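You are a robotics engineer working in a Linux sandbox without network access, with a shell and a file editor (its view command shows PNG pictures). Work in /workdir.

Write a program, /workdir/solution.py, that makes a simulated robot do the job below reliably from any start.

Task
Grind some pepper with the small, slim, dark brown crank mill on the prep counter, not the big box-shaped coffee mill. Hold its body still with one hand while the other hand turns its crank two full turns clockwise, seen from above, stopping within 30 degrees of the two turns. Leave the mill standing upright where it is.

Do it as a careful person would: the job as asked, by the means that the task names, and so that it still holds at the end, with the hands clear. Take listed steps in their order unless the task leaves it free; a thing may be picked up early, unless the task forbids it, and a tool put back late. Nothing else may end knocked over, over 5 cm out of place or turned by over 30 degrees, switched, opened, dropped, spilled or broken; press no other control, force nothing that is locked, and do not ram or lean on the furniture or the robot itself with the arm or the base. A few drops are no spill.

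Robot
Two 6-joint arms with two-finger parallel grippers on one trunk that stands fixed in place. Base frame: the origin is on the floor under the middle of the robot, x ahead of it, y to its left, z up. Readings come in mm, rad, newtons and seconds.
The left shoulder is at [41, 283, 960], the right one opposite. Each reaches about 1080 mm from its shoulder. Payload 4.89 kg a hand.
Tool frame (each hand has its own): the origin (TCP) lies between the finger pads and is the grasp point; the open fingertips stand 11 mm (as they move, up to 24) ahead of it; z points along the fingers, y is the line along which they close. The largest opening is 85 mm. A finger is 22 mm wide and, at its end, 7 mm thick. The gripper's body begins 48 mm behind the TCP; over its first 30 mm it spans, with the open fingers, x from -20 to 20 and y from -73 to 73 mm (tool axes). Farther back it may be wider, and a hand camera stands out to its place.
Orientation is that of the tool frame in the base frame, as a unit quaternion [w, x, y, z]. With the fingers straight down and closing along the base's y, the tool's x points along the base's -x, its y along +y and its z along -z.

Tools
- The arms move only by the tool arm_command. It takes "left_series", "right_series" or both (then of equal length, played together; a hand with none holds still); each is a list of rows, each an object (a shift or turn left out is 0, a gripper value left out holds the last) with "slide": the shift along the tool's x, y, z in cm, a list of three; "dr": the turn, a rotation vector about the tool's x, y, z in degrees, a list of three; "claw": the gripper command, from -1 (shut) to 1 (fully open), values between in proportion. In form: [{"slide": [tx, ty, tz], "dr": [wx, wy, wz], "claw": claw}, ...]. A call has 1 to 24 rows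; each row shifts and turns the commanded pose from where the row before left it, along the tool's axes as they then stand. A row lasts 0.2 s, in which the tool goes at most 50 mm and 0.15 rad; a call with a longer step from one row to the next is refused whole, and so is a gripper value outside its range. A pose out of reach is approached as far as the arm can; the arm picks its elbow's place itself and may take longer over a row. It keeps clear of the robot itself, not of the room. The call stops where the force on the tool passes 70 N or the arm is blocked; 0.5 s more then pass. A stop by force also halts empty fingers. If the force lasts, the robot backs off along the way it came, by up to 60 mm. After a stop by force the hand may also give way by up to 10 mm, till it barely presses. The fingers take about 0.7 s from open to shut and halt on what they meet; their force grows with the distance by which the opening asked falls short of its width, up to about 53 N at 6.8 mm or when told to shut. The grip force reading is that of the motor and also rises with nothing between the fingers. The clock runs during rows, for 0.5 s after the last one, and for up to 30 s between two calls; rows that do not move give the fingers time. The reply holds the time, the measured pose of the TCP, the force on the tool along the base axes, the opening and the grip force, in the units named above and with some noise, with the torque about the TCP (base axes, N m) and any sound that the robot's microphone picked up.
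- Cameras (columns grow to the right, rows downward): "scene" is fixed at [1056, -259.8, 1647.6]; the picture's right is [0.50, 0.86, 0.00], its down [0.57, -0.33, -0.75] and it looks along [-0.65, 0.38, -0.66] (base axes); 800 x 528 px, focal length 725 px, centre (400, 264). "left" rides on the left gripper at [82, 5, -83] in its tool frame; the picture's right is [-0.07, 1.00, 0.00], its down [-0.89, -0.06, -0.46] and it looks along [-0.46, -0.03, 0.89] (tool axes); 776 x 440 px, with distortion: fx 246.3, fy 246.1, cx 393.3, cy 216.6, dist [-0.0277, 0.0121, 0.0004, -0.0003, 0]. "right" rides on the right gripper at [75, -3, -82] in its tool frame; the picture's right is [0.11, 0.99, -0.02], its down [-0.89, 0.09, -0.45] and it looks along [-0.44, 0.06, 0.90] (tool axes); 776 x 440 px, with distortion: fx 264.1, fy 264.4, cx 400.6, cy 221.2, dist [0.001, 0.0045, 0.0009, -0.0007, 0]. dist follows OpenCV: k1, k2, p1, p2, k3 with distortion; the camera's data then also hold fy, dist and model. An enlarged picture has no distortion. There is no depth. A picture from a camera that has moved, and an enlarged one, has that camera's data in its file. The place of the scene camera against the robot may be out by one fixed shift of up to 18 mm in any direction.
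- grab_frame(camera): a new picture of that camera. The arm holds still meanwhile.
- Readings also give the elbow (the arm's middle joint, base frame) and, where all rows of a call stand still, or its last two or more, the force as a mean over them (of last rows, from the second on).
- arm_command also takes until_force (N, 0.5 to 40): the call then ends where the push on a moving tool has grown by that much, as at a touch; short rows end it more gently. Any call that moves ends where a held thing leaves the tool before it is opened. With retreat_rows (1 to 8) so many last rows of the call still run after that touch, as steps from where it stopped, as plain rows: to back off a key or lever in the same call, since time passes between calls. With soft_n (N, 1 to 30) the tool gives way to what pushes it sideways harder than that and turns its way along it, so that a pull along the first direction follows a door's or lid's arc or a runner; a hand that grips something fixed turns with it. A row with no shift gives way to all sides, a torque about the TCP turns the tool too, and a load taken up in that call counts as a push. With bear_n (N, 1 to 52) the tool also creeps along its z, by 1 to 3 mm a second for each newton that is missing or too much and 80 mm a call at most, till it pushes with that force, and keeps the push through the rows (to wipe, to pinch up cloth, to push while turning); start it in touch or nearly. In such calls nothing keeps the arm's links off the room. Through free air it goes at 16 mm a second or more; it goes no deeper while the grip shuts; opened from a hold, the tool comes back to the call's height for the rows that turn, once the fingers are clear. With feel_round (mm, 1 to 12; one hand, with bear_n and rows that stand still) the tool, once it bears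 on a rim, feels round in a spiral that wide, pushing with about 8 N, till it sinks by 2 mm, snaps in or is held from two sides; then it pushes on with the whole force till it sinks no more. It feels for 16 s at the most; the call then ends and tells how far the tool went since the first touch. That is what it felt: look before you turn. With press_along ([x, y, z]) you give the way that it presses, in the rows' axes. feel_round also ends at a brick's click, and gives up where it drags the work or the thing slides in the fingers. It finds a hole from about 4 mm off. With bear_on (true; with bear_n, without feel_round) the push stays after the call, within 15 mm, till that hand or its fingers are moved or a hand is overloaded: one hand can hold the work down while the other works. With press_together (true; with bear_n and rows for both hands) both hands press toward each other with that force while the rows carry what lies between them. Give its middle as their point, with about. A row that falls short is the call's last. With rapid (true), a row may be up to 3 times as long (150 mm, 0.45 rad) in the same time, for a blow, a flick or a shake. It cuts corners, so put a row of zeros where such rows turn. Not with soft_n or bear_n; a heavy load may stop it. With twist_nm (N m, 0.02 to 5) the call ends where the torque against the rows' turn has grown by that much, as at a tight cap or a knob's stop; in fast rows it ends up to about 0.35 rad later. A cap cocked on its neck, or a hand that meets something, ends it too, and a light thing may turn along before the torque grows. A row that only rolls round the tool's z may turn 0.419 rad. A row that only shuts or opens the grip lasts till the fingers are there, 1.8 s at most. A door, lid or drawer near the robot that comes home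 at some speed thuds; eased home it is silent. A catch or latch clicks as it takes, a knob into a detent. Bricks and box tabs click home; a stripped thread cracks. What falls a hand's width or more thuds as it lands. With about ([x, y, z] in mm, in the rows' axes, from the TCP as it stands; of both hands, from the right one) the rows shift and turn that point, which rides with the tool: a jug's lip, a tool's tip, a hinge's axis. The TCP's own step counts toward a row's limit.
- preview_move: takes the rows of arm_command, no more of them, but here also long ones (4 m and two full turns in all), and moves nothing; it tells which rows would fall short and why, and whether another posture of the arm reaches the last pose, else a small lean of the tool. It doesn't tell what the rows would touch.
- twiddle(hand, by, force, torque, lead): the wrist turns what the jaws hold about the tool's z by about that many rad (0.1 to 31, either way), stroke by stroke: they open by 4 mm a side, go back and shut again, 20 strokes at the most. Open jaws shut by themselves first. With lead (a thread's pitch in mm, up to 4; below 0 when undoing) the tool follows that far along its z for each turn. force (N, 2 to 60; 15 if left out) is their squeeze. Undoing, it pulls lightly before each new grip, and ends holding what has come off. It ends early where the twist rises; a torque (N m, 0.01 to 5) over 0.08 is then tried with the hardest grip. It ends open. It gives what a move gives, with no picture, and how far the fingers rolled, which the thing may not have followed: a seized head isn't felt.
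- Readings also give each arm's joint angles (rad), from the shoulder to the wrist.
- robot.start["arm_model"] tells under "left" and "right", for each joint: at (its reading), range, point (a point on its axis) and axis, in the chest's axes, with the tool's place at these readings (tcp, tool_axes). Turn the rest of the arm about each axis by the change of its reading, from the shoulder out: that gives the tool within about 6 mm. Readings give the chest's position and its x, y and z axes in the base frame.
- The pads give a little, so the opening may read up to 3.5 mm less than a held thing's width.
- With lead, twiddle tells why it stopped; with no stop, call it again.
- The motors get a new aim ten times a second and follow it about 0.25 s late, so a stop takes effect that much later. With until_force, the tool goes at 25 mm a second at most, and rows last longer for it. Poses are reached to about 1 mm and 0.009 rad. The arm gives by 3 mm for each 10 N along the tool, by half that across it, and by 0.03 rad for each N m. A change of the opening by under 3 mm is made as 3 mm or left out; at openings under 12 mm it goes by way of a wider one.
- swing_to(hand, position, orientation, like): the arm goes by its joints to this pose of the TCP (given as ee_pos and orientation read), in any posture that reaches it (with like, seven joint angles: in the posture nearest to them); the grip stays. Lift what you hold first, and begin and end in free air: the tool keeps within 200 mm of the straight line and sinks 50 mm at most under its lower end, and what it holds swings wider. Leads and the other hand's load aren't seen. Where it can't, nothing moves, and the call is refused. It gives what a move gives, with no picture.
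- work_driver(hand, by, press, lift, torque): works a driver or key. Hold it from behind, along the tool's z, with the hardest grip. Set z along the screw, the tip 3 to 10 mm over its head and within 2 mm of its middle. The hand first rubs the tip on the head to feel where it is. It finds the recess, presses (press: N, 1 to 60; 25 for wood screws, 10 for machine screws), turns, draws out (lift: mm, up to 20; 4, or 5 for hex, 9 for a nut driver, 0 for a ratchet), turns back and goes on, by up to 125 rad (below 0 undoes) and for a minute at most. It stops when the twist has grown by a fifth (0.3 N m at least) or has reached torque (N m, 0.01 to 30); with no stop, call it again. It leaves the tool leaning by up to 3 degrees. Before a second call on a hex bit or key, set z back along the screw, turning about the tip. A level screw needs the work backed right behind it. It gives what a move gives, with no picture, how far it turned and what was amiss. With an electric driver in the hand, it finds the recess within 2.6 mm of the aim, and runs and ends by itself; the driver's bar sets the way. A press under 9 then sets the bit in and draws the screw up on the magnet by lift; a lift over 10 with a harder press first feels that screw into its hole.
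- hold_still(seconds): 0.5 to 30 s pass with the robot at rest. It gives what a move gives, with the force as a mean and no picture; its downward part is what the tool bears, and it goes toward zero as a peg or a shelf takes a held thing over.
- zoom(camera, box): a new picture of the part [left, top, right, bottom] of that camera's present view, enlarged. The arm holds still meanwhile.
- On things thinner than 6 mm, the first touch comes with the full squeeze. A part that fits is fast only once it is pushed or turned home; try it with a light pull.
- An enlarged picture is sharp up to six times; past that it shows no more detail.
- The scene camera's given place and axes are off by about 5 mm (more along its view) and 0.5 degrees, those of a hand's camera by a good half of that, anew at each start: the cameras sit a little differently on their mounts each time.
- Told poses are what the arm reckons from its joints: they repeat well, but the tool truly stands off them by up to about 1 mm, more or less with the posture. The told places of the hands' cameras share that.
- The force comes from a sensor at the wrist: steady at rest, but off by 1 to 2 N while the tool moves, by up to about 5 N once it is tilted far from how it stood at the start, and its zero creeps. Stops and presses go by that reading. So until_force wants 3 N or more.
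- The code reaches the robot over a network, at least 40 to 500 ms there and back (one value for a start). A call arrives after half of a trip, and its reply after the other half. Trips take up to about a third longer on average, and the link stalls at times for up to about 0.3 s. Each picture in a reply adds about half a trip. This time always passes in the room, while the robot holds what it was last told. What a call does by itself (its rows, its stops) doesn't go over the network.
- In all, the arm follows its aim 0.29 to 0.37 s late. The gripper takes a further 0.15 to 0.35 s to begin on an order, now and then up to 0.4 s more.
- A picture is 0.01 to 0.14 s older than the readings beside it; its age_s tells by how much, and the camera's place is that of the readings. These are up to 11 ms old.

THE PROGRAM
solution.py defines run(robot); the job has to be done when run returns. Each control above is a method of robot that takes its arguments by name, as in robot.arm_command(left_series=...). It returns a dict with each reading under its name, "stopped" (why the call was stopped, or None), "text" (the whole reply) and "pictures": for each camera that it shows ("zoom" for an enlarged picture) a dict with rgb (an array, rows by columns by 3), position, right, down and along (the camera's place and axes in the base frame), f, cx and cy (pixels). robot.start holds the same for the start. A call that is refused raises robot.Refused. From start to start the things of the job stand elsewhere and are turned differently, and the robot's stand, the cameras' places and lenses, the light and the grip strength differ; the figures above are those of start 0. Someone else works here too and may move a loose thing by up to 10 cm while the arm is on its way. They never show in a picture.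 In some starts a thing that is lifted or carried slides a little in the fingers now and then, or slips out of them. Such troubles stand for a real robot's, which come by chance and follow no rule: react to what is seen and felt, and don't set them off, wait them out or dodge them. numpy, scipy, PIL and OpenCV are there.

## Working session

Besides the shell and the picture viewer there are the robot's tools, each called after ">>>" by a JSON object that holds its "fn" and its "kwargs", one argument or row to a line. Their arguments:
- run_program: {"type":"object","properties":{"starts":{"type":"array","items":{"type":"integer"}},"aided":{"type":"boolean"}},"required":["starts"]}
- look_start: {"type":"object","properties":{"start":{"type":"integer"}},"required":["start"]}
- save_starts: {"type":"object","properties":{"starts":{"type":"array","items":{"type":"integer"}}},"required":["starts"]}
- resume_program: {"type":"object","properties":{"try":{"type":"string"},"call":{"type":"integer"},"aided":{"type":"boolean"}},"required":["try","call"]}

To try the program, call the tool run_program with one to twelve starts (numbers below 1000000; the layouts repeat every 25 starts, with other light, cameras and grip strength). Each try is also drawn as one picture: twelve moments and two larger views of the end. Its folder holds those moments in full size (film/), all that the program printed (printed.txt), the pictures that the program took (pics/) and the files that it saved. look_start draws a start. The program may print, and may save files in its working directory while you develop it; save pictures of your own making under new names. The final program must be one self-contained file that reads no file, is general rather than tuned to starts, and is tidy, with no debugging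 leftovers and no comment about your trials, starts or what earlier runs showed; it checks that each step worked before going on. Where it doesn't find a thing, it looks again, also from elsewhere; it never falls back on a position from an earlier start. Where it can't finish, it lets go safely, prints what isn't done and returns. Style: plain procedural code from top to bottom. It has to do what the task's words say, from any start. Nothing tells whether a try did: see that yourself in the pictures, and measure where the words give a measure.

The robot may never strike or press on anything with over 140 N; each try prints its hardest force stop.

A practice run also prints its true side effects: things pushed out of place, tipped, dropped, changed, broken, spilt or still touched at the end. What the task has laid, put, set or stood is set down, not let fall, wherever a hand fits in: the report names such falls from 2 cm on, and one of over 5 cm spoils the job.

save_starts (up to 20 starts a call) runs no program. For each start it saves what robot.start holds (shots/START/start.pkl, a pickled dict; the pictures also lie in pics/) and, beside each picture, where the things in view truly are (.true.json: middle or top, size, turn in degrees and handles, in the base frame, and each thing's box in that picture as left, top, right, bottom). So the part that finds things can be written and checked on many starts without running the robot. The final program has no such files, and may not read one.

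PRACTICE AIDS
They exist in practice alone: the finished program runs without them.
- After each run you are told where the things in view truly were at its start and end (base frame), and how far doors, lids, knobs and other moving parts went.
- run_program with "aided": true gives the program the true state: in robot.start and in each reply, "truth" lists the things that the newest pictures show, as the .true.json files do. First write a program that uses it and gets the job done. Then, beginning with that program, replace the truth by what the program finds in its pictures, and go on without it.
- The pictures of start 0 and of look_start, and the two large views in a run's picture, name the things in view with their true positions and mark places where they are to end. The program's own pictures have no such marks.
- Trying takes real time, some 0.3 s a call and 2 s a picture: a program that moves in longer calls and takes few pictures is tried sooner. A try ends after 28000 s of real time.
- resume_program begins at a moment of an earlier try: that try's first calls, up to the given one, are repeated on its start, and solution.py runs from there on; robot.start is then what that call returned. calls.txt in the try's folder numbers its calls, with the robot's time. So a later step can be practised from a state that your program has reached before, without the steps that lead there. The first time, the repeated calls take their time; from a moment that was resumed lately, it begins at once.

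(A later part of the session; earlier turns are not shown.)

>>> {"fn": "run_program", "kwargs": {
  "starts": [500,501,502,503,504,505,506,507,508,509,510,511]
}}

```text
start 500: the program ran to its end; ended at 260 s after 137 calls; force stops 0; side effects: none; picture: runs/020_start500/film.png
truly, at the start (base frame, mm): crank pepper mill middle [769.0, 96.0, 1022.0], turned -123.0 degrees; crank pepper mill crank middle [758.0, 78.0, 1096.0], turned to -0.0 degrees (shut 0.0, open 360.0)
truly, at the end (base frame, mm): crank pepper mill middle [770.0, 96.0, 1022.0], turned -123.0 degrees; crank pepper mill crank middle [758.0, 78.0, 1096.0], turned to 719.8 degrees (shut 0.0, open 360.0); crank pepper mill drawer middle [764.0, 100.0, 977.0], slid to 0.0 (shut 0.0, open 43.0); lentil jar lid middle [887.0, 199.0, 1075.0], turned -92.0 degrees; banana piece middle [879.0, 41.0, 977.0], turned -72.0 degrees; kitchen timer minute button middle [793.0, -155.0, 986.0], slid to -0.0 (shut 0.0, open 3.0); banana piece middle [881.0, 90.0, 977.0], turned -92.0 degrees; kitchen timer second button middle [775.0, -177.0, 986.0], slid to -0.0 (shut 0.0, open 3.0); berry tray middle [903.0, 65.0, 977.0], turned -92.0 degrees; mango piece middle [925.0, 40.0, 978.0], turned -32.0 degrees; kitchen timer start button middle [757.0, -200.0, 986.0], slid to -0.0 (shut 0.0, open 3.0); lentil jar middle [887.0, 199.0, 1022.0], turned -92.0 degrees; mango piece middle [927.0, 88.0, 978.0], turned -52.0 degrees; kitchen timer middle [788.0, -188.0, 973.0], turned -128.0 degrees; spoon middle [897.0, -130.0, 968.0], turned -73.0 degrees; spice jar cap middle [853.0, 346.0, 1074.0], turned -135.0 degrees
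truly, parts that move: crank pepper mill crank turns from 0 (shut) to 360 (open) degrees: -0 at the start, -0.4 to 719.8 on the way, 719.8 at the end; crank pepper mill drawer slides from 0 (shut) to 43 (open) mm: 0 at the start, 0 to 0 on the way, 0 at the end; kitchen timer start button slides from 0 (shut) to 3 (open) mm: -0 at the start, -0 to -0 on the way, -0 at the end; kitchen timer second button slides from 0 (shut) to 3 (open) mm: -0 at the start, -0 to -0 on the way, -0 at the end; kitchen timer minute button slides from 0 (shut) to 3 (open) mm: -0 at the start, -0 to -0 on the way, -0 at the end; probe thermometer button slides from 0 (shut) to 3 (open) mm: -0 at the start, -0 to -0 on the way, -0 at the end
Done: the crank went 720 of 720 degrees clockwise.

start 501: the program ran to its end; ended at 235 s after 142 calls; force stops 0; side effects: none; picture: runs/020_start501/film.png
truly, at the start (base frame, mm): crank pepper mill middle [872.0, -81.0, 990.0], turned 83.0 degrees; crank pepper mill crank middle [874.0, -61.0, 1061.0], turned to 0.0 degrees (shut 0.0, open 360.0)
truly, at the end (base frame, mm): crank pepper mill middle [871.0, -82.0, 990.0], turned 82.0 degrees; crank pepper mill crank middle [874.0, -61.0, 1061.0], turned to 719.3 degrees (shut 0.0, open 360.0); crank pepper mill drawer middle [878.0, -83.0, 946.0], slid to 0.0 (shut 0.0, open 41.0); spice jar cap middle [1061.0, 70.0, 1028.0], turned -105.0 degrees; rice jar lid middle [1087.0, -22.0, 1041.0], turned -118.0 degrees; lentil jar lid middle [1077.0, -136.0, 1041.0], turned -63.0 degrees; spice jar middle [1061.0, 70.0, 983.0], turned -105.0 degrees; rice jar middle [1087.0, -22.0, 990.0], turned -118.0 degrees; lentil jar middle [1077.0, -136.0, 990.0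], turned -63.0 degrees; bowl middle [1067.0, 185.0, 960.0], turned -136.0 degrees; spice jar cap middle [1188.0, 32.0, 1028.0], turned -44.0 degrees; spice jar middle [1188.0, 32.0, 983.0], turned -44.0 degrees; banana piece middle [1053.0, -256.0, 946.0], turned -128.0 degrees; banana piece middle [1023.0, -295.0, 946.0], turned -108.0 degrees
truly, parts that move: crank pepper mill crank turns from 0 (shut) to 360 (open) degrees: 0 at the start, -0.9 to 719.3 on the way, 719.3 at the end; crank pepper mill drawer slides from 0 (shut) to 41 (open) mm: 0 at the start, 0 to 0 on the way, 0 at the end; kitchen timer minute button slides from 0 (shut) to 3 (open) mm: -0 at the start, -0 to -0 on the way, -0 at the end
Done: the crank went 719 of 720 degrees clockwise.

start 502: the program ran to its end; ended at 221 s after 113 calls; force stops 0; side effects: none; picture: runs/020_start502/film.png
truly, at the start (base frame, mm): crank pepper mill middle [394.0, 115.0, 915.0], turned 170.0 degrees; crank pepper mill crank middle [375.0, 118.0, 981.0], turned to -0.0 degrees (shut 0.0, open 360.0); crank pepper mill drawer middle [395.0, 121.0, 875.0], slid to 0.0 (shut 0.0, open 38.0); drinking glass middle [698.0, 720.0, 911.0], turned -90.0 degrees; dough ball middle [707.0, 606.0, 883.0], turned -90.0 degrees; dough ball middle [706.0, 565.0, 883.0], turned -90.0 degrees; banana piece middle [627.0, -31.0, 875.0], turned -101.0 degrees; side plate middle [707.0, 586.0, 874.0], turned -90.0 degrees; spice jar cap middle [651.0, 330.0, 956.0], turned -72.0 degrees; lentil jar lid middle [708.0, 90.0, 963.0], turned -48.0 degrees; banana piece middle [650.0, 8.0, 875.0], turned -121.0 degrees; kitchen timer minute button middle [586.0, -219.0, 883.0], slid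 to -0.0 (shut 0.0, open 3.0); mango piece middle [662.0, -52.0, 877.0], turned -61.0 degrees; berry tray middle [656.0, -22.0, 875.0], turned -121.0 degrees; bowl middle [696.0, 428.0, 888.0], turned -90.0 degrees; kitchen timer second button middle [595.0, -244.0, 883.0], slid to -0.0 (shut 0.0, open 3.0)
truly, at the end (base frame, mm): crank pepper mill middle [394.0, 115.0, 915.0], turned 171.0 degrees; crank pepper mill crank middle [375.0, 118.0, 981.0], turned to 718.4 degrees (shut 0.0, open 360.0); crank pepper mill drawer middle [395.0, 121.0, 875.0], slid to 0.0 (shut 0.0, open 38.0); banana piece middle [627.0, -31.0, 875.0], turned -101.0 degrees; banana piece middle [650.0, 8.0, 875.0], turned -121.0 degrees; lentil jar lid middle [708.0, 90.0, 963.0], turned -48.0 degrees; berry tray middle [656.0, -22.0, 875.0], turned -121.0 degrees; mango piece middle [662.0, -52.0, 877.0], turned -61.0 degrees; mango piece middle [685.0, -13.0, 877.0], turned -81.0 degrees; kitchen timer minute button middle [586.0, -219.0, 883.0], slid to -0.0 (shut 0.0, open 3.0); lentil jar middle [708.0, 90.0, 915.0], turned -48.0 degrees; spice jar cap middle [651.0, 330.0, 956.0], turned -72.0 degrees; rice jar lid middle [703.0, 239.0, 963.0], turned -106.0 degrees
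truly, parts that move: crank pepper mill crank turns from 0 (shut) to 360 (open) degrees: -0 at the start, -0 to 718.4 on the way, 718.4 at the end; crank pepper mill drawer slides from 0 (shut) to 38 (open) mm: 0 at the start, 0 to 0 on the way, 0 at the end; kitchen timer minute button slides from 0 (shut) to 3 (open) mm: -0 at the start, -0 to -0 on the way, -0 at the end; kitchen timer second button slides from 0 (shut) to 3 (open) mm: -0 at the start, -0 to -0 on the way, -0 at the end; kitchen timer start button slides from 0 (shut) to 3 (open) mm: -0 at the start, -0 to -0 on the way, -0 at the end; probe thermometer button slides from 0 (shut) to 3 (open) mm: -0 at the start, -0 to -0 on the way, -0 at the end
Done: the crank went 717 of 720 degrees clockwise.

start 503: the program ran to its end; ended at 212 s after 113 calls; force stops 0; side effects: none; picture: runs/020_start503/film.png
truly, at the start (base frame, mm): crank pepper mill middle [359.0, 154.0, 929.0], turned 64.0 degrees; crank pepper mill crank middle [368.0, 172.0, 996.0], turned to -0.0 degrees (shut 0.0, open 360.0); crank pepper mill drawer middle [364.0, 152.0, 888.0], slid to 0.0 (shut 0.0, open 39.0); lentil jar lid middle [633.0, 133.0, 978.0], turned -91.0 degrees; spice jar cap middle [583.0, 326.0, 971.0], turned -40.0 degrees; lentil jar middle [633.0, 133.0, 929.0], turned -91.0 degrees; spice jar middle [583.0, 326.0, 926.0], turned -40.0 degrees; bowl middle [638.0, 425.0, 901.0], turned -91.0 degrees; banana piece middle [637.0, 36.0, 888.0], turned -85.0 degrees; rice jar lid middle [658.0, 238.0, 978.0], turned -96.0 degrees; banana piece middle [641.0, -11.0, 888.0], turned -65.0 degrees; kitchen timer minute button middle [541.0, -175.0, 896.0], slid to -0.0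 (shut 0.0, open 3.0); berry tray middle [660.0, 14.0, 888.0], turned -85.0 degrees; spice jar cap middle [702.0, 337.0, 971.0], turned -128.0 degrees; drinking glass middle [643.0, 721.0, 924.0], turned -91.0 degrees; mango piece middle [680.0, 40.0, 890.0], turned -45.0 degrees
truly, at the end (base frame, mm): crank pepper mill middle [358.0, 155.0, 929.0], turned 64.0 degrees; crank pepper mill crank middle [367.0, 172.0, 996.0], turned to 719.5 degrees (shut 0.0, open 360.0); crank pepper mill drawer middle [364.0, 152.0, 888.0], slid to 0.0 (shut 0.0, open 39.0); lentil jar lid middle [633.0, 133.0, 978.0], turned -91.0 degrees; spice jar cap middle [583.0, 326.0, 971.0], turned -40.0 degrees; lentil jar middle [633.0, 133.0, 929.0], turned -91.0 degrees; banana piece middle [637.0, 36.0, 888.0], turned -85.0 degrees; rice jar lid middle [658.0, 238.0, 978.0], turned -96.0 degrees; kitchen timer minute button middle [541.0, -175.0, 896.0], slid to -0.0 (shut 0.0, open 3.0); banana piece middle [641.0, -11.0, 888.0], turned -65.0 degrees; kitchen timer second button middle [536.0, -200.0, 896.0], slid to -0.0 (shut 0.0, open 3.0); spice jar middle [583.0, 326.0, 926.0], turned -40.0 degrees; berry tray middle [660.0, 14.0, 888.0], turned -85.0 degrees; rice jar middle [658.0, 238.0, 929.0], turned -96.0 degrees; kitchen timer start button middle [531.0, -226.0, 896.0], slid to -0.0 (shut 0.0, open 3.0); kitchen timer middle [551.0, -203.0, 884.0], turned -100.0 degrees
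truly, parts that move: crank pepper mill crank turns from 0 (shut) to 360 (open) degrees: -0 at the start, -0 to 719.5 on the way, 719.5 at the end; crank pepper mill drawer slides from 0 (shut) to 39 (open) mm: 0 at the start, 0 to 0 on the way, 0 at the end; kitchen timer minute button slides from 0 (shut) to 3 (open) mm: -0 at the start, -0 to -0 on the way, -0 at the end; kitchen timer second button slides from 0 (shut) to 3 (open) mm: -0 at the start, -0 to -0 on the way, -0 at the end; kitchen timer start button slides from 0 (shut) to 3 (open) mm: -0 at the start, -0 to -0 on the way, -0 at the end; probe thermometer button slides from 0 (shut) to 3 (open) mm: -0 at the start, -0 to -0 on the way, -0 at the end
Done: the crank went 720 of 720 degrees clockwise.

start 504: the program ran to its end; ended at 197 s after 118 calls; force stops 0; side effects: none; picture: runs/020_start504/film.png
truly, at the start (base frame, mm): crank pepper mill middle [573.0, 15.0, 991.0], turned 1.0 degrees; crank pepper mill crank middle [594.0, 15.0, 1062.0], turned to -0.0 degrees (shut 0.0, open 360.0); kitchen timer second button middle [396.0, -191.0, 956.0], slid to -0.0 (shut 0.0, open 3.0); kitchen timer start button middle [382.0, -215.0, 956.0], slid to -0.0 (shut 0.0, open 3.0); kitchen timer minute button middle [411.0, -167.0, 956.0], slid to -0.0 (shut 0.0, open 3.0); kitchen timer middle [411.0, -199.0, 943.0], turned -121.0 degrees; crank pepper mill drawer middle [573.0, 9.0, 947.0], slid to 0.0 (shut 0.0, open 42.0); lentil jar lid middle [741.0, 53.0, 1043.0], turned -138.0 degrees; spoon middle [555.0, -229.0, 938.0], turned -127.0 degrees; lentil jar middle [741.0, 53.0, 991.0], turned -138.0 degrees
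truly, at the end (base frame, mm): crank pepper mill middle [572.0, 13.0, 991.0], turned 0.0 degrees; crank pepper mill crank middle [593.0, 13.0, 1062.0], turned to 719.9 degrees (shut 0.0, open 360.0); crank pepper mill drawer middle [572.0, 7.0, 947.0], slid to 0.0 (shut 0.0, open 42.0); lentil jar lid middle [741.0, 53.0, 1043.0], turned -138.0 degrees; lentil jar middle [741.0, 53.0, 991.0], turned -138.0 degrees; banana piece middle [663.0, -37.0, 947.0], turned -116.0 degrees; banana piece middle [641.0, -81.0, 947.0], turned -96.0 degrees; berry tray middle [672.0, -69.0, 946.0], turned -116.0 degrees; mango piece middle [703.0, -57.0, 948.0], turned -76.0 degrees; rice jar lid middle [833.0, 110.0, 1043.0], turned -135.0 degrees; mango piece middle [682.0, -101.0, 948.0], turned -56.0 degrees; kitchen timer start button middle [382.0, -215.0, 956.0], slid to -0.0 (shut 0.0, open 3.0); kitchen timer minute button middle [411.0, -167.0, 956.0], slid to -0.0 (shut 0.0, open 3.0); kitchen timer second button middle [396.0, -191.0, 956.0], slid to -0.0 (shut 0.0, open 3.0); kitchen timer middle [411.0, -199.0, 943.0], turned -121.0 degrees; rice jar middle [833.0, 110.0, 991.0], turned -135.0 degrees
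truly, parts that move: crank pepper mill crank turns from 0 (shut) to 360 (open) degrees: -0 at the start, -0 to 719.9 on the way, 719.9 at the end; kitchen timer second button slides from 0 (shut) to 3 (open) mm: -0 at the start, -0 to -0 on the way, -0 at the end; kitchen timer start button slides from 0 (shut) to 3 (open) mm: -0 at the start, -0 to -0 on the way, -0 at the end; kitchen timer minute button slides from 0 (shut) to 3 (open) mm: -0 at the start, -0 to -0 on the way, -0 at the end; crank pepper mill drawer slides from 0 (shut) to 42 (open) mm: 0 at the start, 0 to 0 on the way, 0 at the end; probe thermometer button slides from 0 (shut) to 3 (open) mm: -0 at the start, -0 to -0 on the way, -0 at the end
Done: the crank went 720 of 720 degrees clockwise.

start 505: the program ran to its end; ended at 323 s after 163 calls; force stops 0; side effects: none; picture: runs/020_start505/film.png
truly, at the start (base frame, mm): crank pepper mill middle [916.0, -12.0, 1025.0], turned 170.0 degrees; crank pepper mill crank middle [894.0, -9.0, 1099.0], turned to -0.0 degrees (shut 0.0, open 360.0); food tub cap middle [467.0, 115.0, 1039.0], turned 97.0 degrees; food tub middle [467.0, 115.0, 1003.0], turned 97.0 degrees; sponge middle [604.0, 127.0, 983.0]; label maker rice key middle [560.0, -106.0, 1012.0], slid to -0.0 (shut 0.0, open 3.0); label maker beans key middle [563.0, -71.0, 1012.0], slid to -0.0 (shut 0.0, open 3.0); label maker middle [520.0, -68.0, 988.0], turned 85.0 degrees; label maker soup key middle [566.0, -36.0, 1012.0], slid to -0.0 (shut 0.0, open 3.0); label maker power button middle [598.0, -101.0, 1012.0], slid to -0.0 (shut 0.0, open 3.0); label maker print button middle [602.0, -48.0, 1012.0], slid to -0.0 (shut 0.0, open 3.0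); kitchen scale middle [551.0, -327.0, 976.0], turned 97.0 degrees; kitchen scale tare button middle [635.0, -258.0, 987.0], slid to -0.0 (shut 0.0, open 2.0)
truly, at the end (base frame, mm): crank pepper mill middle [916.0, -12.0, 1025.0], turned 169.0 degrees; crank pepper mill crank middle [895.0, -9.0, 1099.0], turned to 716.7 degrees (shut 0.0, open 360.0); kitchen timer minute button middle [912.0, 124.0, 989.0], slid to -0.0 (shut 0.0, open 3.0); kitchen timer second button middle [904.0, 152.0, 989.0], slid to -0.0 (shut 0.0, open 3.0); crank pepper mill drawer middle [917.0, -6.0, 980.0], slid to 0.0 (shut 0.0, open 43.0); kitchen timer start button middle [896.0, 179.0, 989.0], slid to -0.0 (shut 0.0, open 3.0); kitchen timer middle [888.0, 147.0, 976.0], turned 106.0 degrees; spoon middle [757.0, 110.0, 971.0], turned 69.0 degrees; banana piece middle [818.0, -81.0, 980.0], turned 126.0 degrees; mango piece middle [774.0, -94.0, 981.0], turned 166.0 degrees; berry tray middle [803.0, -112.0, 980.0], turned 106.0 degrees; banana piece middle [832.0, -130.0, 980.0], turned 106.0 degrees; mango piece middle [788.0, -143.0, 981.0], turned 146.0 degrees; lentil jar lid middle [899.0, -242.0, 1079.0], turned 136.0 degrees; tortilla press top plate middle [476.0, -594.0, 1133.0], turned to 105.0 degrees (shut 0.0, open 105.0); kitchen scale middle [551.0, -327.0, 976.0], turned 97.0 degrees
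truly, parts that move: crank pepper mill crank turns from 0 (shut) to 360 (open) degrees: -0 at the start, -0 to 716.7 on the way, 716.7 at the end; label maker rice key slides from 0 (shut) to 3 (open) mm: -0 at the start, -0 to -0 on the way, -0 at the end; label maker beans key slides from 0 (shut) to 3 (open) mm: -0 at the start, -0 to -0 on the way, -0 at the end; label maker soup key slides from 0 (shut) to 3 (open) mm: -0 at the start, -0 to -0 on the way, -0 at the end; label maker power button slides from 0 (shut) to 3 (open) mm: -0 at the start, -0 to -0 on the way, -0 at the end; label maker print button slides from 0 (shut) to 3 (open) mm: -0 at the start, -0 to -0 on the way, -0 at the end; kitchen scale tare button slides from 0 (shut) to 2 (open) mm: -0 at the start, -0 to -0 on the way, -0 at the end; tortilla press top plate turns from 0 (shut) to 105 (open) degrees: 105 at the start, 105 to 105 on the way, 105 at the end
Done: the crank went 717 of 720 degrees clockwise.

start 506: the program ran to its end; ended at 244 s after 141 calls; force stops 0; side effects: none; picture: runs/020_start506/film.png
truly, at the start (base frame, mm): crank pepper mill middle [838.0, 88.0, 1005.0], turned -93.0 degrees; crank pepper mill crank middle [837.0, 67.0, 1078.0], turned to 0.0 degrees (shut 0.0, open 360.0)
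truly, at the end (base frame, mm): crank pepper mill middle [838.0, 88.0, 1005.0], turned -92.0 degrees; crank pepper mill crank middle [837.0, 67.0, 1078.0], turned to 720.5 degrees (shut 0.0, open 360.0); crank pepper mill drawer middle [832.0, 89.0, 960.0], slid to -0.0 (shut 0.0, open 42.0); kitchen timer minute button middle [855.0, -291.0, 969.0], slid to -0.0 (shut 0.0, open 3.0); banana piece middle [1051.0, -161.0, 961.0], turned -129.0 degrees; kitchen timer second button middle [836.0, -313.0, 969.0], slid to -0.0 (shut 0.0, open 3.0); banana piece middle [1095.0, -135.0, 961.0], turned -149.0 degrees; lentil jar lid middle [1181.0, -69.0, 1058.0], turned -163.0 degrees; kitchen timer start button middle [817.0, -334.0, 969.0], slid to -0.0 (shut 0.0, open 3.0); kitchen timer middle [849.0, -324.0, 956.0], turned -132.0 degrees; berry tray middle [1085.0, -168.0, 959.0], turned -149.0 degrees; mango piece middle [1075.0, -201.0, 961.0], turned -89.0 degrees
truly, parts that move: crank pepper mill crank turns from 0 (shut) to 360 (open) degrees: 0 at the start, -0.5 to 720.5 on the way, 720.5 at the end; crank pepper mill drawer slides from 0 (shut) to 42 (open) mm: 0 at the start, 0 to 0 on the way, -0 at the end; kitchen timer minute button slides from 0 (shut) to 3 (open) mm: -0 at the start, -0 to -0 on the way, -0 at the end; kitchen timer second button slides from 0 (shut) to 3 (open) mm: -0 at the start, -0 to -0 on the way, -0 at the end; kitchen timer start button slides from 0 (shut) to 3 (open) mm: -0 at the start, -0 to -0 on the way, -0 at the end
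Done: the crank went 720 of 720 degrees clockwise.

start 507: the program ran to its end; ended at 194 s after 113 calls; force stops 0; side effects: none; picture: runs/020_start507/film.png
truly, at the start (base frame, mm): crank pepper mill middle [442.0, -134.0, 936.0], turned -137.0 degrees; crank pepper mill crank middle [428.0, -147.0, 1003.0], turned to -0.0 degrees (shut 0.0, open 360.0); crank pepper mill drawer middle [438.0, -130.0, 895.0], slid to 0.0 (shut 0.0, open 39.0); lentil jar lid middle [696.0, 191.0, 984.0], turned -86.0 degrees
truly, at the end (base frame, mm): crank pepper mill middle [443.0, -133.0, 936.0], turned -136.0 degrees; crank pepper mill crank middle [429.0, -147.0, 1003.0], turned to 717.8 degrees (shut 0.0, open 360.0); crank pepper mill drawer middle [439.0, -129.0, 895.0], slid to 0.0 (shut 0.0, open 39.0); kitchen timer minute button middle [690.0, -173.0, 903.0], slid to -0.0 (shut 0.0, open 3.0); banana piece middle [704.0, 47.0, 895.0], turned -66.0 degrees; kitchen timer second button middle [703.0, -196.0, 903.0], slid to -0.0 (shut 0.0, open 3.0); lentil jar lid middle [696.0, 191.0, 984.0], turned -86.0 degrees; banana piece middle [701.0, 92.0, 895.0], turned -86.0 degrees; kitchen timer middle [716.0, -188.0, 891.0], turned -61.0 degrees; kitchen timer start button middle [715.0, -219.0, 903.0], slid to -0.0 (shut 0.0, open 3.0); berry tray middle [723.0, 71.0, 894.0], turned -86.0 degrees
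truly, parts that move: crank pepper mill crank turns from 0 (shut) to 360 (open) degrees: -0 at the start, -0 to 717.8 on the way, 717.8 at the end; crank pepper mill drawer slides from 0 (shut) to 39 (open) mm: 0 at the start, 0 to 0 on the way, 0 at the end; kitchen timer minute button slides from 0 (shut) to 3 (open) mm: -0 at the start, -0 to -0 on the way, -0 at the end; kitchen timer second button slides from 0 (shut) to 3 (open) mm: -0 at the start, -0 to -0 on the way, -0 at the end; kitchen timer start button slides from 0 (shut) to 3 (open) mm: -0 at the start, -0 to -0 on the way, -0 at the end
Done: the crank went 718 of 720 degrees clockwise.

start 508: the program ran to its end; ended at 188 s after 113 calls; force stops 0; side effects: none; picture: runs/020_start508/film.png
truly, at the start (base frame, mm): crank pepper mill middle [484.0, -133.0, 979.0], turned 155.0 degrees; crank pepper mill crank middle [465.0, -125.0, 1050.0], turned to -0.0 degrees (shut 0.0, open 360.0); crank pepper mill drawer middle [487.0, -128.0, 935.0], slid to 0.0 (shut 0.0, open 41.0); kitchen timer second button middle [583.0, -234.0, 944.0], slid to -0.0 (shut 0.0, open 3.0); kitchen timer minute button middle [578.0, -206.0, 944.0], slid to -0.0 (shut 0.0, open 3.0); kitchen timer start button middle [588.0, -261.0, 944.0], slid to -0.0 (shut 0.0, open 3.0); lentil jar lid middle [662.0, 145.0, 1031.0], turned -95.0 degrees; kitchen timer middle [599.0, -231.0, 931.0], turned -80.0 degrees; banana piece middle [620.0, -3.0, 936.0], turned -84.0 degrees; banana piece middle [632.0, 45.0, 936.0], turned -104.0 degrees; lentil jar middle [662.0, 145.0, 979.0], turned -95.0 degrees; berry tray middle [648.0, 16.0, 935.0], turned -104.0 degrees; mango piece middle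 [663.0, -14.0, 936.0], turned -44.0 degrees; mango piece middle [675.0, 34.0, 936.0], turned -64.0 degrees
truly, at the end (base frame, mm): crank pepper mill middle [484.0, -134.0, 979.0], turned 155.0 degrees; crank pepper mill crank middle [465.0, -126.0, 1050.0], turned to 718.4 degrees (shut 0.0, open 360.0); crank pepper mill drawer middle [487.0, -128.0, 935.0], slid to 0.0 (shut 0.0, open 41.0); kitchen timer minute button middle [578.0, -206.0, 944.0], slid to -0.0 (shut 0.0, open 3.0); kitchen timer second button middle [583.0, -234.0, 944.0], slid to -0.0 (shut 0.0, open 3.0); kitchen timer start button middle [588.0, -261.0, 944.0], slid to -0.0 (shut 0.0, open 3.0); kitchen timer middle [599.0, -231.0, 931.0], turned -80.0 degrees; banana piece middle [620.0, -3.0, 936.0], turned -84.0 degrees; mango piece middle [663.0, -14.0, 936.0], turned -44.0 degrees; spice jar cap middle [691.0, 340.0, 1031.0], turned -96.0 degrees; banana piece middle [632.0, 45.0, 936.0], turned -104.0 degrees; berry tray middle [648.0, 16.0, 935.0], turned -104.0 degrees; lentil jar lid middle [662.0, 145.0, 1031.0], turned -95.0 degrees; rice jar lid middle [713.0, 244.0, 1031.0], turned -96.0 degrees; mango piece middle [675.0, 34.0, 936.0], turned -64.0 degrees; spoon middle [697.0, -219.0, 927.0], turned -55.0 degrees
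truly, parts that move: crank pepper mill crank turns from 0 (shut) to 360 (open) degrees: -0 at the start, -0.4 to 718.4 on the way, 718.4 at the end; crank pepper mill drawer slides from 0 (shut) to 41 (open) mm: 0 at the start, 0 to 0 on the way, 0 at the end; kitchen timer second button slides from 0 (shut) to 3 (open) mm: -0 at the start, -0 to -0 on the way, -0 at the end; kitchen timer minute button slides from 0 (shut) to 3 (open) mm: -0 at the start, -0 to -0 on the way, -0 at the end; kitchen timer start button slides from 0 (shut) to 3 (open) mm: -0 at the start, -0 to -0 on the way, -0 at the end
Done: the crank went 719 of 720 degrees clockwise.

start 509: the program ran to its end; ended at 246 s after 121 calls; force stops 0; side effects: none; picture: runs/020_start509/film.png
truly, at the start (base frame, mm): crank pepper mill middle [697.0, -26.0, 998.0], turned 47.0 degrees; crank pepper mill crank middle [712.0, -11.0, 1070.0], turned to -0.0 degrees (shut 0.0, open 360.0)
truly, at the end (base frame, mm): crank pepper mill middle [697.0, -27.0, 998.0], turned 47.0 degrees; crank pepper mill crank middle [712.0, -11.0, 1070.0], turned to 720.9 degrees (shut 0.0, open 360.0); crank pepper mill drawer middle [702.0, -31.0, 953.0], slid to 0.0 (shut 0.0, open 42.0); rice jar lid middle [864.0, 178.0, 1050.0], turned -92.0 degrees; spice jar cap middle [797.0, 275.0, 1050.0], turned -131.0 degrees; lentil jar lid middle [921.0, 77.0, 1050.0], turned -56.0 degrees; banana piece middle [805.0, -73.0, 953.0], turned -68.0 degrees; rice jar middle [864.0, 178.0, 998.0], turned -92.0 degrees; mango piece middle [849.0, -55.0, 955.0], turned -28.0 degrees; berry tray middle [836.0, -87.0, 953.0], turned -68.0 degrees; banana piece middle [823.0, -118.0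, 953.0], turned -48.0 degrees; spice jar middle [797.0, 275.0, 998.0], turned -131.0 degrees; lentil jar middle [921.0, 77.0, 998.0], turned -56.0 degrees; mango piece middle [867.0, -100.0, 955.0], turned -8.0 degrees; spice jar cap middle [956.0, 243.0, 1050.0], turned -75.0 degrees; probe thermometer button middle [966.0, -24.0, 960.0], slid to -0.0 (shut 0.0, open 3.0)
truly, parts that move: crank pepper mill crank turns from 0 (shut) to 360 (open) degrees: -0 at the start, -1.2 to 720.9 on the way, 720.9 at the end; crank pepper mill drawer slides from 0 (shut) to 42 (open) mm: 0 at the start, 0 to 0 on the way, 0 at the end; probe thermometer button slides from 0 (shut) to 3 (open) mm: -0 at the start, -0 to -0 on the way, -0 at the end; kitchen timer minute button slides from 0 (shut) to 3 (open) mm: -0 at the start, -0 to -0 on the way, -0 at the end; kitchen timer second button slides from 0 (shut) to 3 (open) mm: -0 at the start, -0 to -0 on the way, -0 at the end; kitchen timer start button slides from 0 (shut) to 3 (open) mm: -0 at the start, -0 to -0 on the way, -0 at the end
Done: the crank went 721 of 720 degrees clockwise.

start 510: the program ran to its end; ended at 212 s after 117 calls; force stops 0; side effects: none; picture: runs/020_start510/film.png
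truly, at the start (base frame, mm): crank pepper mill middle [481.0, 258.0, 911.0], turned 88.0 degrees; crank pepper mill crank middle [482.0, 277.0, 977.0], turned to -0.0 degrees (shut 0.0, open 360.0); spice jar cap middle [536.0, 402.0, 950.0], turned -73.0 degrees; lentil jar lid middle [580.0, 202.0, 959.0], turned -66.0 degrees; bowl middle [576.0, 507.0, 884.0], turned -84.0 degrees; spice jar middle [536.0, 402.0, 906.0], turned -73.0 degrees; rice jar lid middle [596.0, 320.0, 959.0], turned -84.0 degrees; spice jar cap middle [682.0, 363.0, 950.0], turned -107.0 degrees; dough ball middle [603.0, 682.0, 877.0], turned -42.0 degrees; dough ball middle [634.0, 655.0, 877.0], turned -42.0 degrees; side plate middle [619.0, 669.0, 868.0], turned -42.0 degrees; lentil jar middle [580.0, 202.0, 911.0], turned -66.0 degrees; banana piece middle [596.0, 102.0, 870.0], turned -69.0 degrees; banana piece middle [611.0, 62.0, 870.0], turned -49.0 degrees; drinking glass middle [546.0, 799.0, 906.0], turned -84.0 degrees; rice jar middle [596.0, 320.0, 911.0], turned -84.0 degrees
truly, at the end (base frame, mm): crank pepper mill middle [482.0, 258.0, 911.0], turned 88.0 degrees; crank pepper mill crank middle [482.0, 277.0, 977.0], turned to 719.2 degrees (shut 0.0, open 360.0); lentil jar lid middle [580.0, 202.0, 959.0], turned -66.0 degrees; rice jar lid middle [596.0, 320.0, 959.0], turned -84.0 degrees; crank pepper mill drawer middle [488.0, 258.0, 870.0], slid to 0.0 (shut 0.0, open 39.0); lentil jar middle [580.0, 202.0, 911.0], turned -66.0 degrees; spice jar cap middle [536.0, 402.0, 950.0], turned -73.0 degrees; rice jar middle [596.0, 320.0, 911.0], turned -84.0 degrees; banana piece middle [596.0, 102.0, 870.0], turned -69.0 degrees; spice jar middle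 [536.0, 402.0, 906.0], turned -73.0 degrees; mango piece middle [636.0, 118.0, 872.0], turned -29.0 degrees; berry tray middle [624.0, 90.0, 870.0], turned -69.0 degrees; spice jar cap middle [682.0, 363.0, 950.0], turned -107.0 degrees; mango piece middle [651.0, 77.0, 872.0], turned -9.0 degrees; spice jar middle [682.0, 363.0, 906.0], turned -107.0 degrees; probe thermometer button middle [723.0, 163.0, 876.0], slid to -0.0 (shut 0.0, open 3.0)
truly, parts that move: crank pepper mill crank turns from 0 (shut) to 360 (open) degrees: -0 at the start, -0 to 719.2 on the way, 719.2 at the end; crank pepper mill drawer slides from 0 (shut) to 39 (open) mm: 0 at the start, 0 to 0 on the way, 0 at the end; kitchen timer minute button slides from 0 (shut) to 3 (open) mm: -0 at the start, -0 to -0 on the way, -0 at the end; kitchen timer second button slides from 0 (shut) to 3 (open) mm: -0 at the start, -0 to -0 on the way, -0 at the end; kitchen timer start button slides from 0 (shut) to 3 (open) mm: -0 at the start, -0 to -0 on the way, -0 at the end; probe thermometer button slides from 0 (shut) to 3 (open) mm: -0 at the start, -0 to -0 on the way, -0 at the end
Done: the crank went 719 of 720 degrees clockwise.

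start 511: the program ran to its end; ended at 192 s after 116 calls; force stops 0; side effects: none; picture: runs/020_start511/film.png
truly, at the start (base frame, mm): crank pepper mill middle [582.0, 37.0, 994.0], turned -164.0 degrees; crank pepper mill crank middle [562.0, 31.0, 1066.0], turned to -0.0 degrees (shut 0.0, open 360.0); rice jar lid middle [706.0, 199.0, 1046.0], turned -103.0 degrees; spice jar cap middle [709.0, 310.0, 1042.0], turned -88.0 degrees; crank pepper mill drawer middle [581.0, 43.0, 949.0], slid to 0.0 (shut 0.0, open 42.0); rice jar middle [706.0, 199.0, 994.0], turned -103.0 degrees; spice jar middle [709.0, 310.0, 992.0], turned -88.0 degrees; lentil jar lid middle [777.0, 112.0, 1046.0], turned -58.0 degrees; lentil jar middle [777.0, 112.0, 994.0], turned -58.0 degrees; spice jar cap middle [808.0, 334.0, 1042.0], turned -133.0 degrees
truly, at the end (base frame, mm): crank pepper mill middle [582.0, 37.0, 994.0], turned -164.0 degrees; crank pepper mill crank middle [562.0, 31.0, 1066.0], turned to 719.3 degrees (shut 0.0, open 360.0); crank pepper mill drawer middle [581.0, 43.0, 949.0], slid to 0.0 (shut 0.0, open 42.0); rice jar lid middle [706.0, 199.0, 1046.0], turned -103.0 degrees; lentil jar lid middle [777.0, 112.0, 1046.0], turned -58.0 degrees; banana piece middle [749.0, -1.0, 949.0], turned -88.0 degrees; rice jar middle [706.0, 199.0, 994.0], turned -103.0 degrees; banana piece middle [751.0, -49.0, 949.0], turned -68.0 degrees; lentil jar middle [777.0, 112.0, 994.0], turned -58.0 degrees; berry tray middle [774.0, -24.0, 948.0], turned -88.0 degrees; kitchen timer minute button middle [673.0, -246.0, 958.0], slid to -0.0 (shut 0.0, open 3.0); mango piece middle [797.0, 0.0, 951.0], turned -48.0 degrees;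 spice jar cap middle [709.0, 310.0, 1042.0], turned -88.0 degrees; mango piece middle [799.0, -47.0, 951.0], turned -28.0 degrees; kitchen timer second button middle [691.0, -268.0, 958.0], slid to -0.0 (shut 0.0, open 3.0); kitchen timer middle [704.0, -257.0, 945.0], turned -49.0 degrees
truly, parts that move: crank pepper mill crank turns from 0 (shut) to 360 (open) degrees: -0 at the start, -0.3 to 719.3 on the way, 719.3 at the end; crank pepper mill drawer slides from 0 (shut) to 42 (open) mm: 0 at the start, 0 to 0 on the way, 0 at the end; kitchen timer minute button slides from 0 (shut) to 3 (open) mm: -0 at the start, -0 to -0 on the way, -0 at the end; kitchen timer second button slides from 0 (shut) to 3 (open) mm: -0 at the start, -0 to -0 on the way, -0 at the end; kitchen timer start button slides from 0 (shut) to 3 (open) mm: -0 at the start, -0 to -0 on the way, -0 at the end; probe thermometer button slides from 0 (shut) to 3 (open) mm: -0 at the start, -0 to -0 on the way, -0 at the end
Done: the crank went 720 of 720 degrees clockwise.
```

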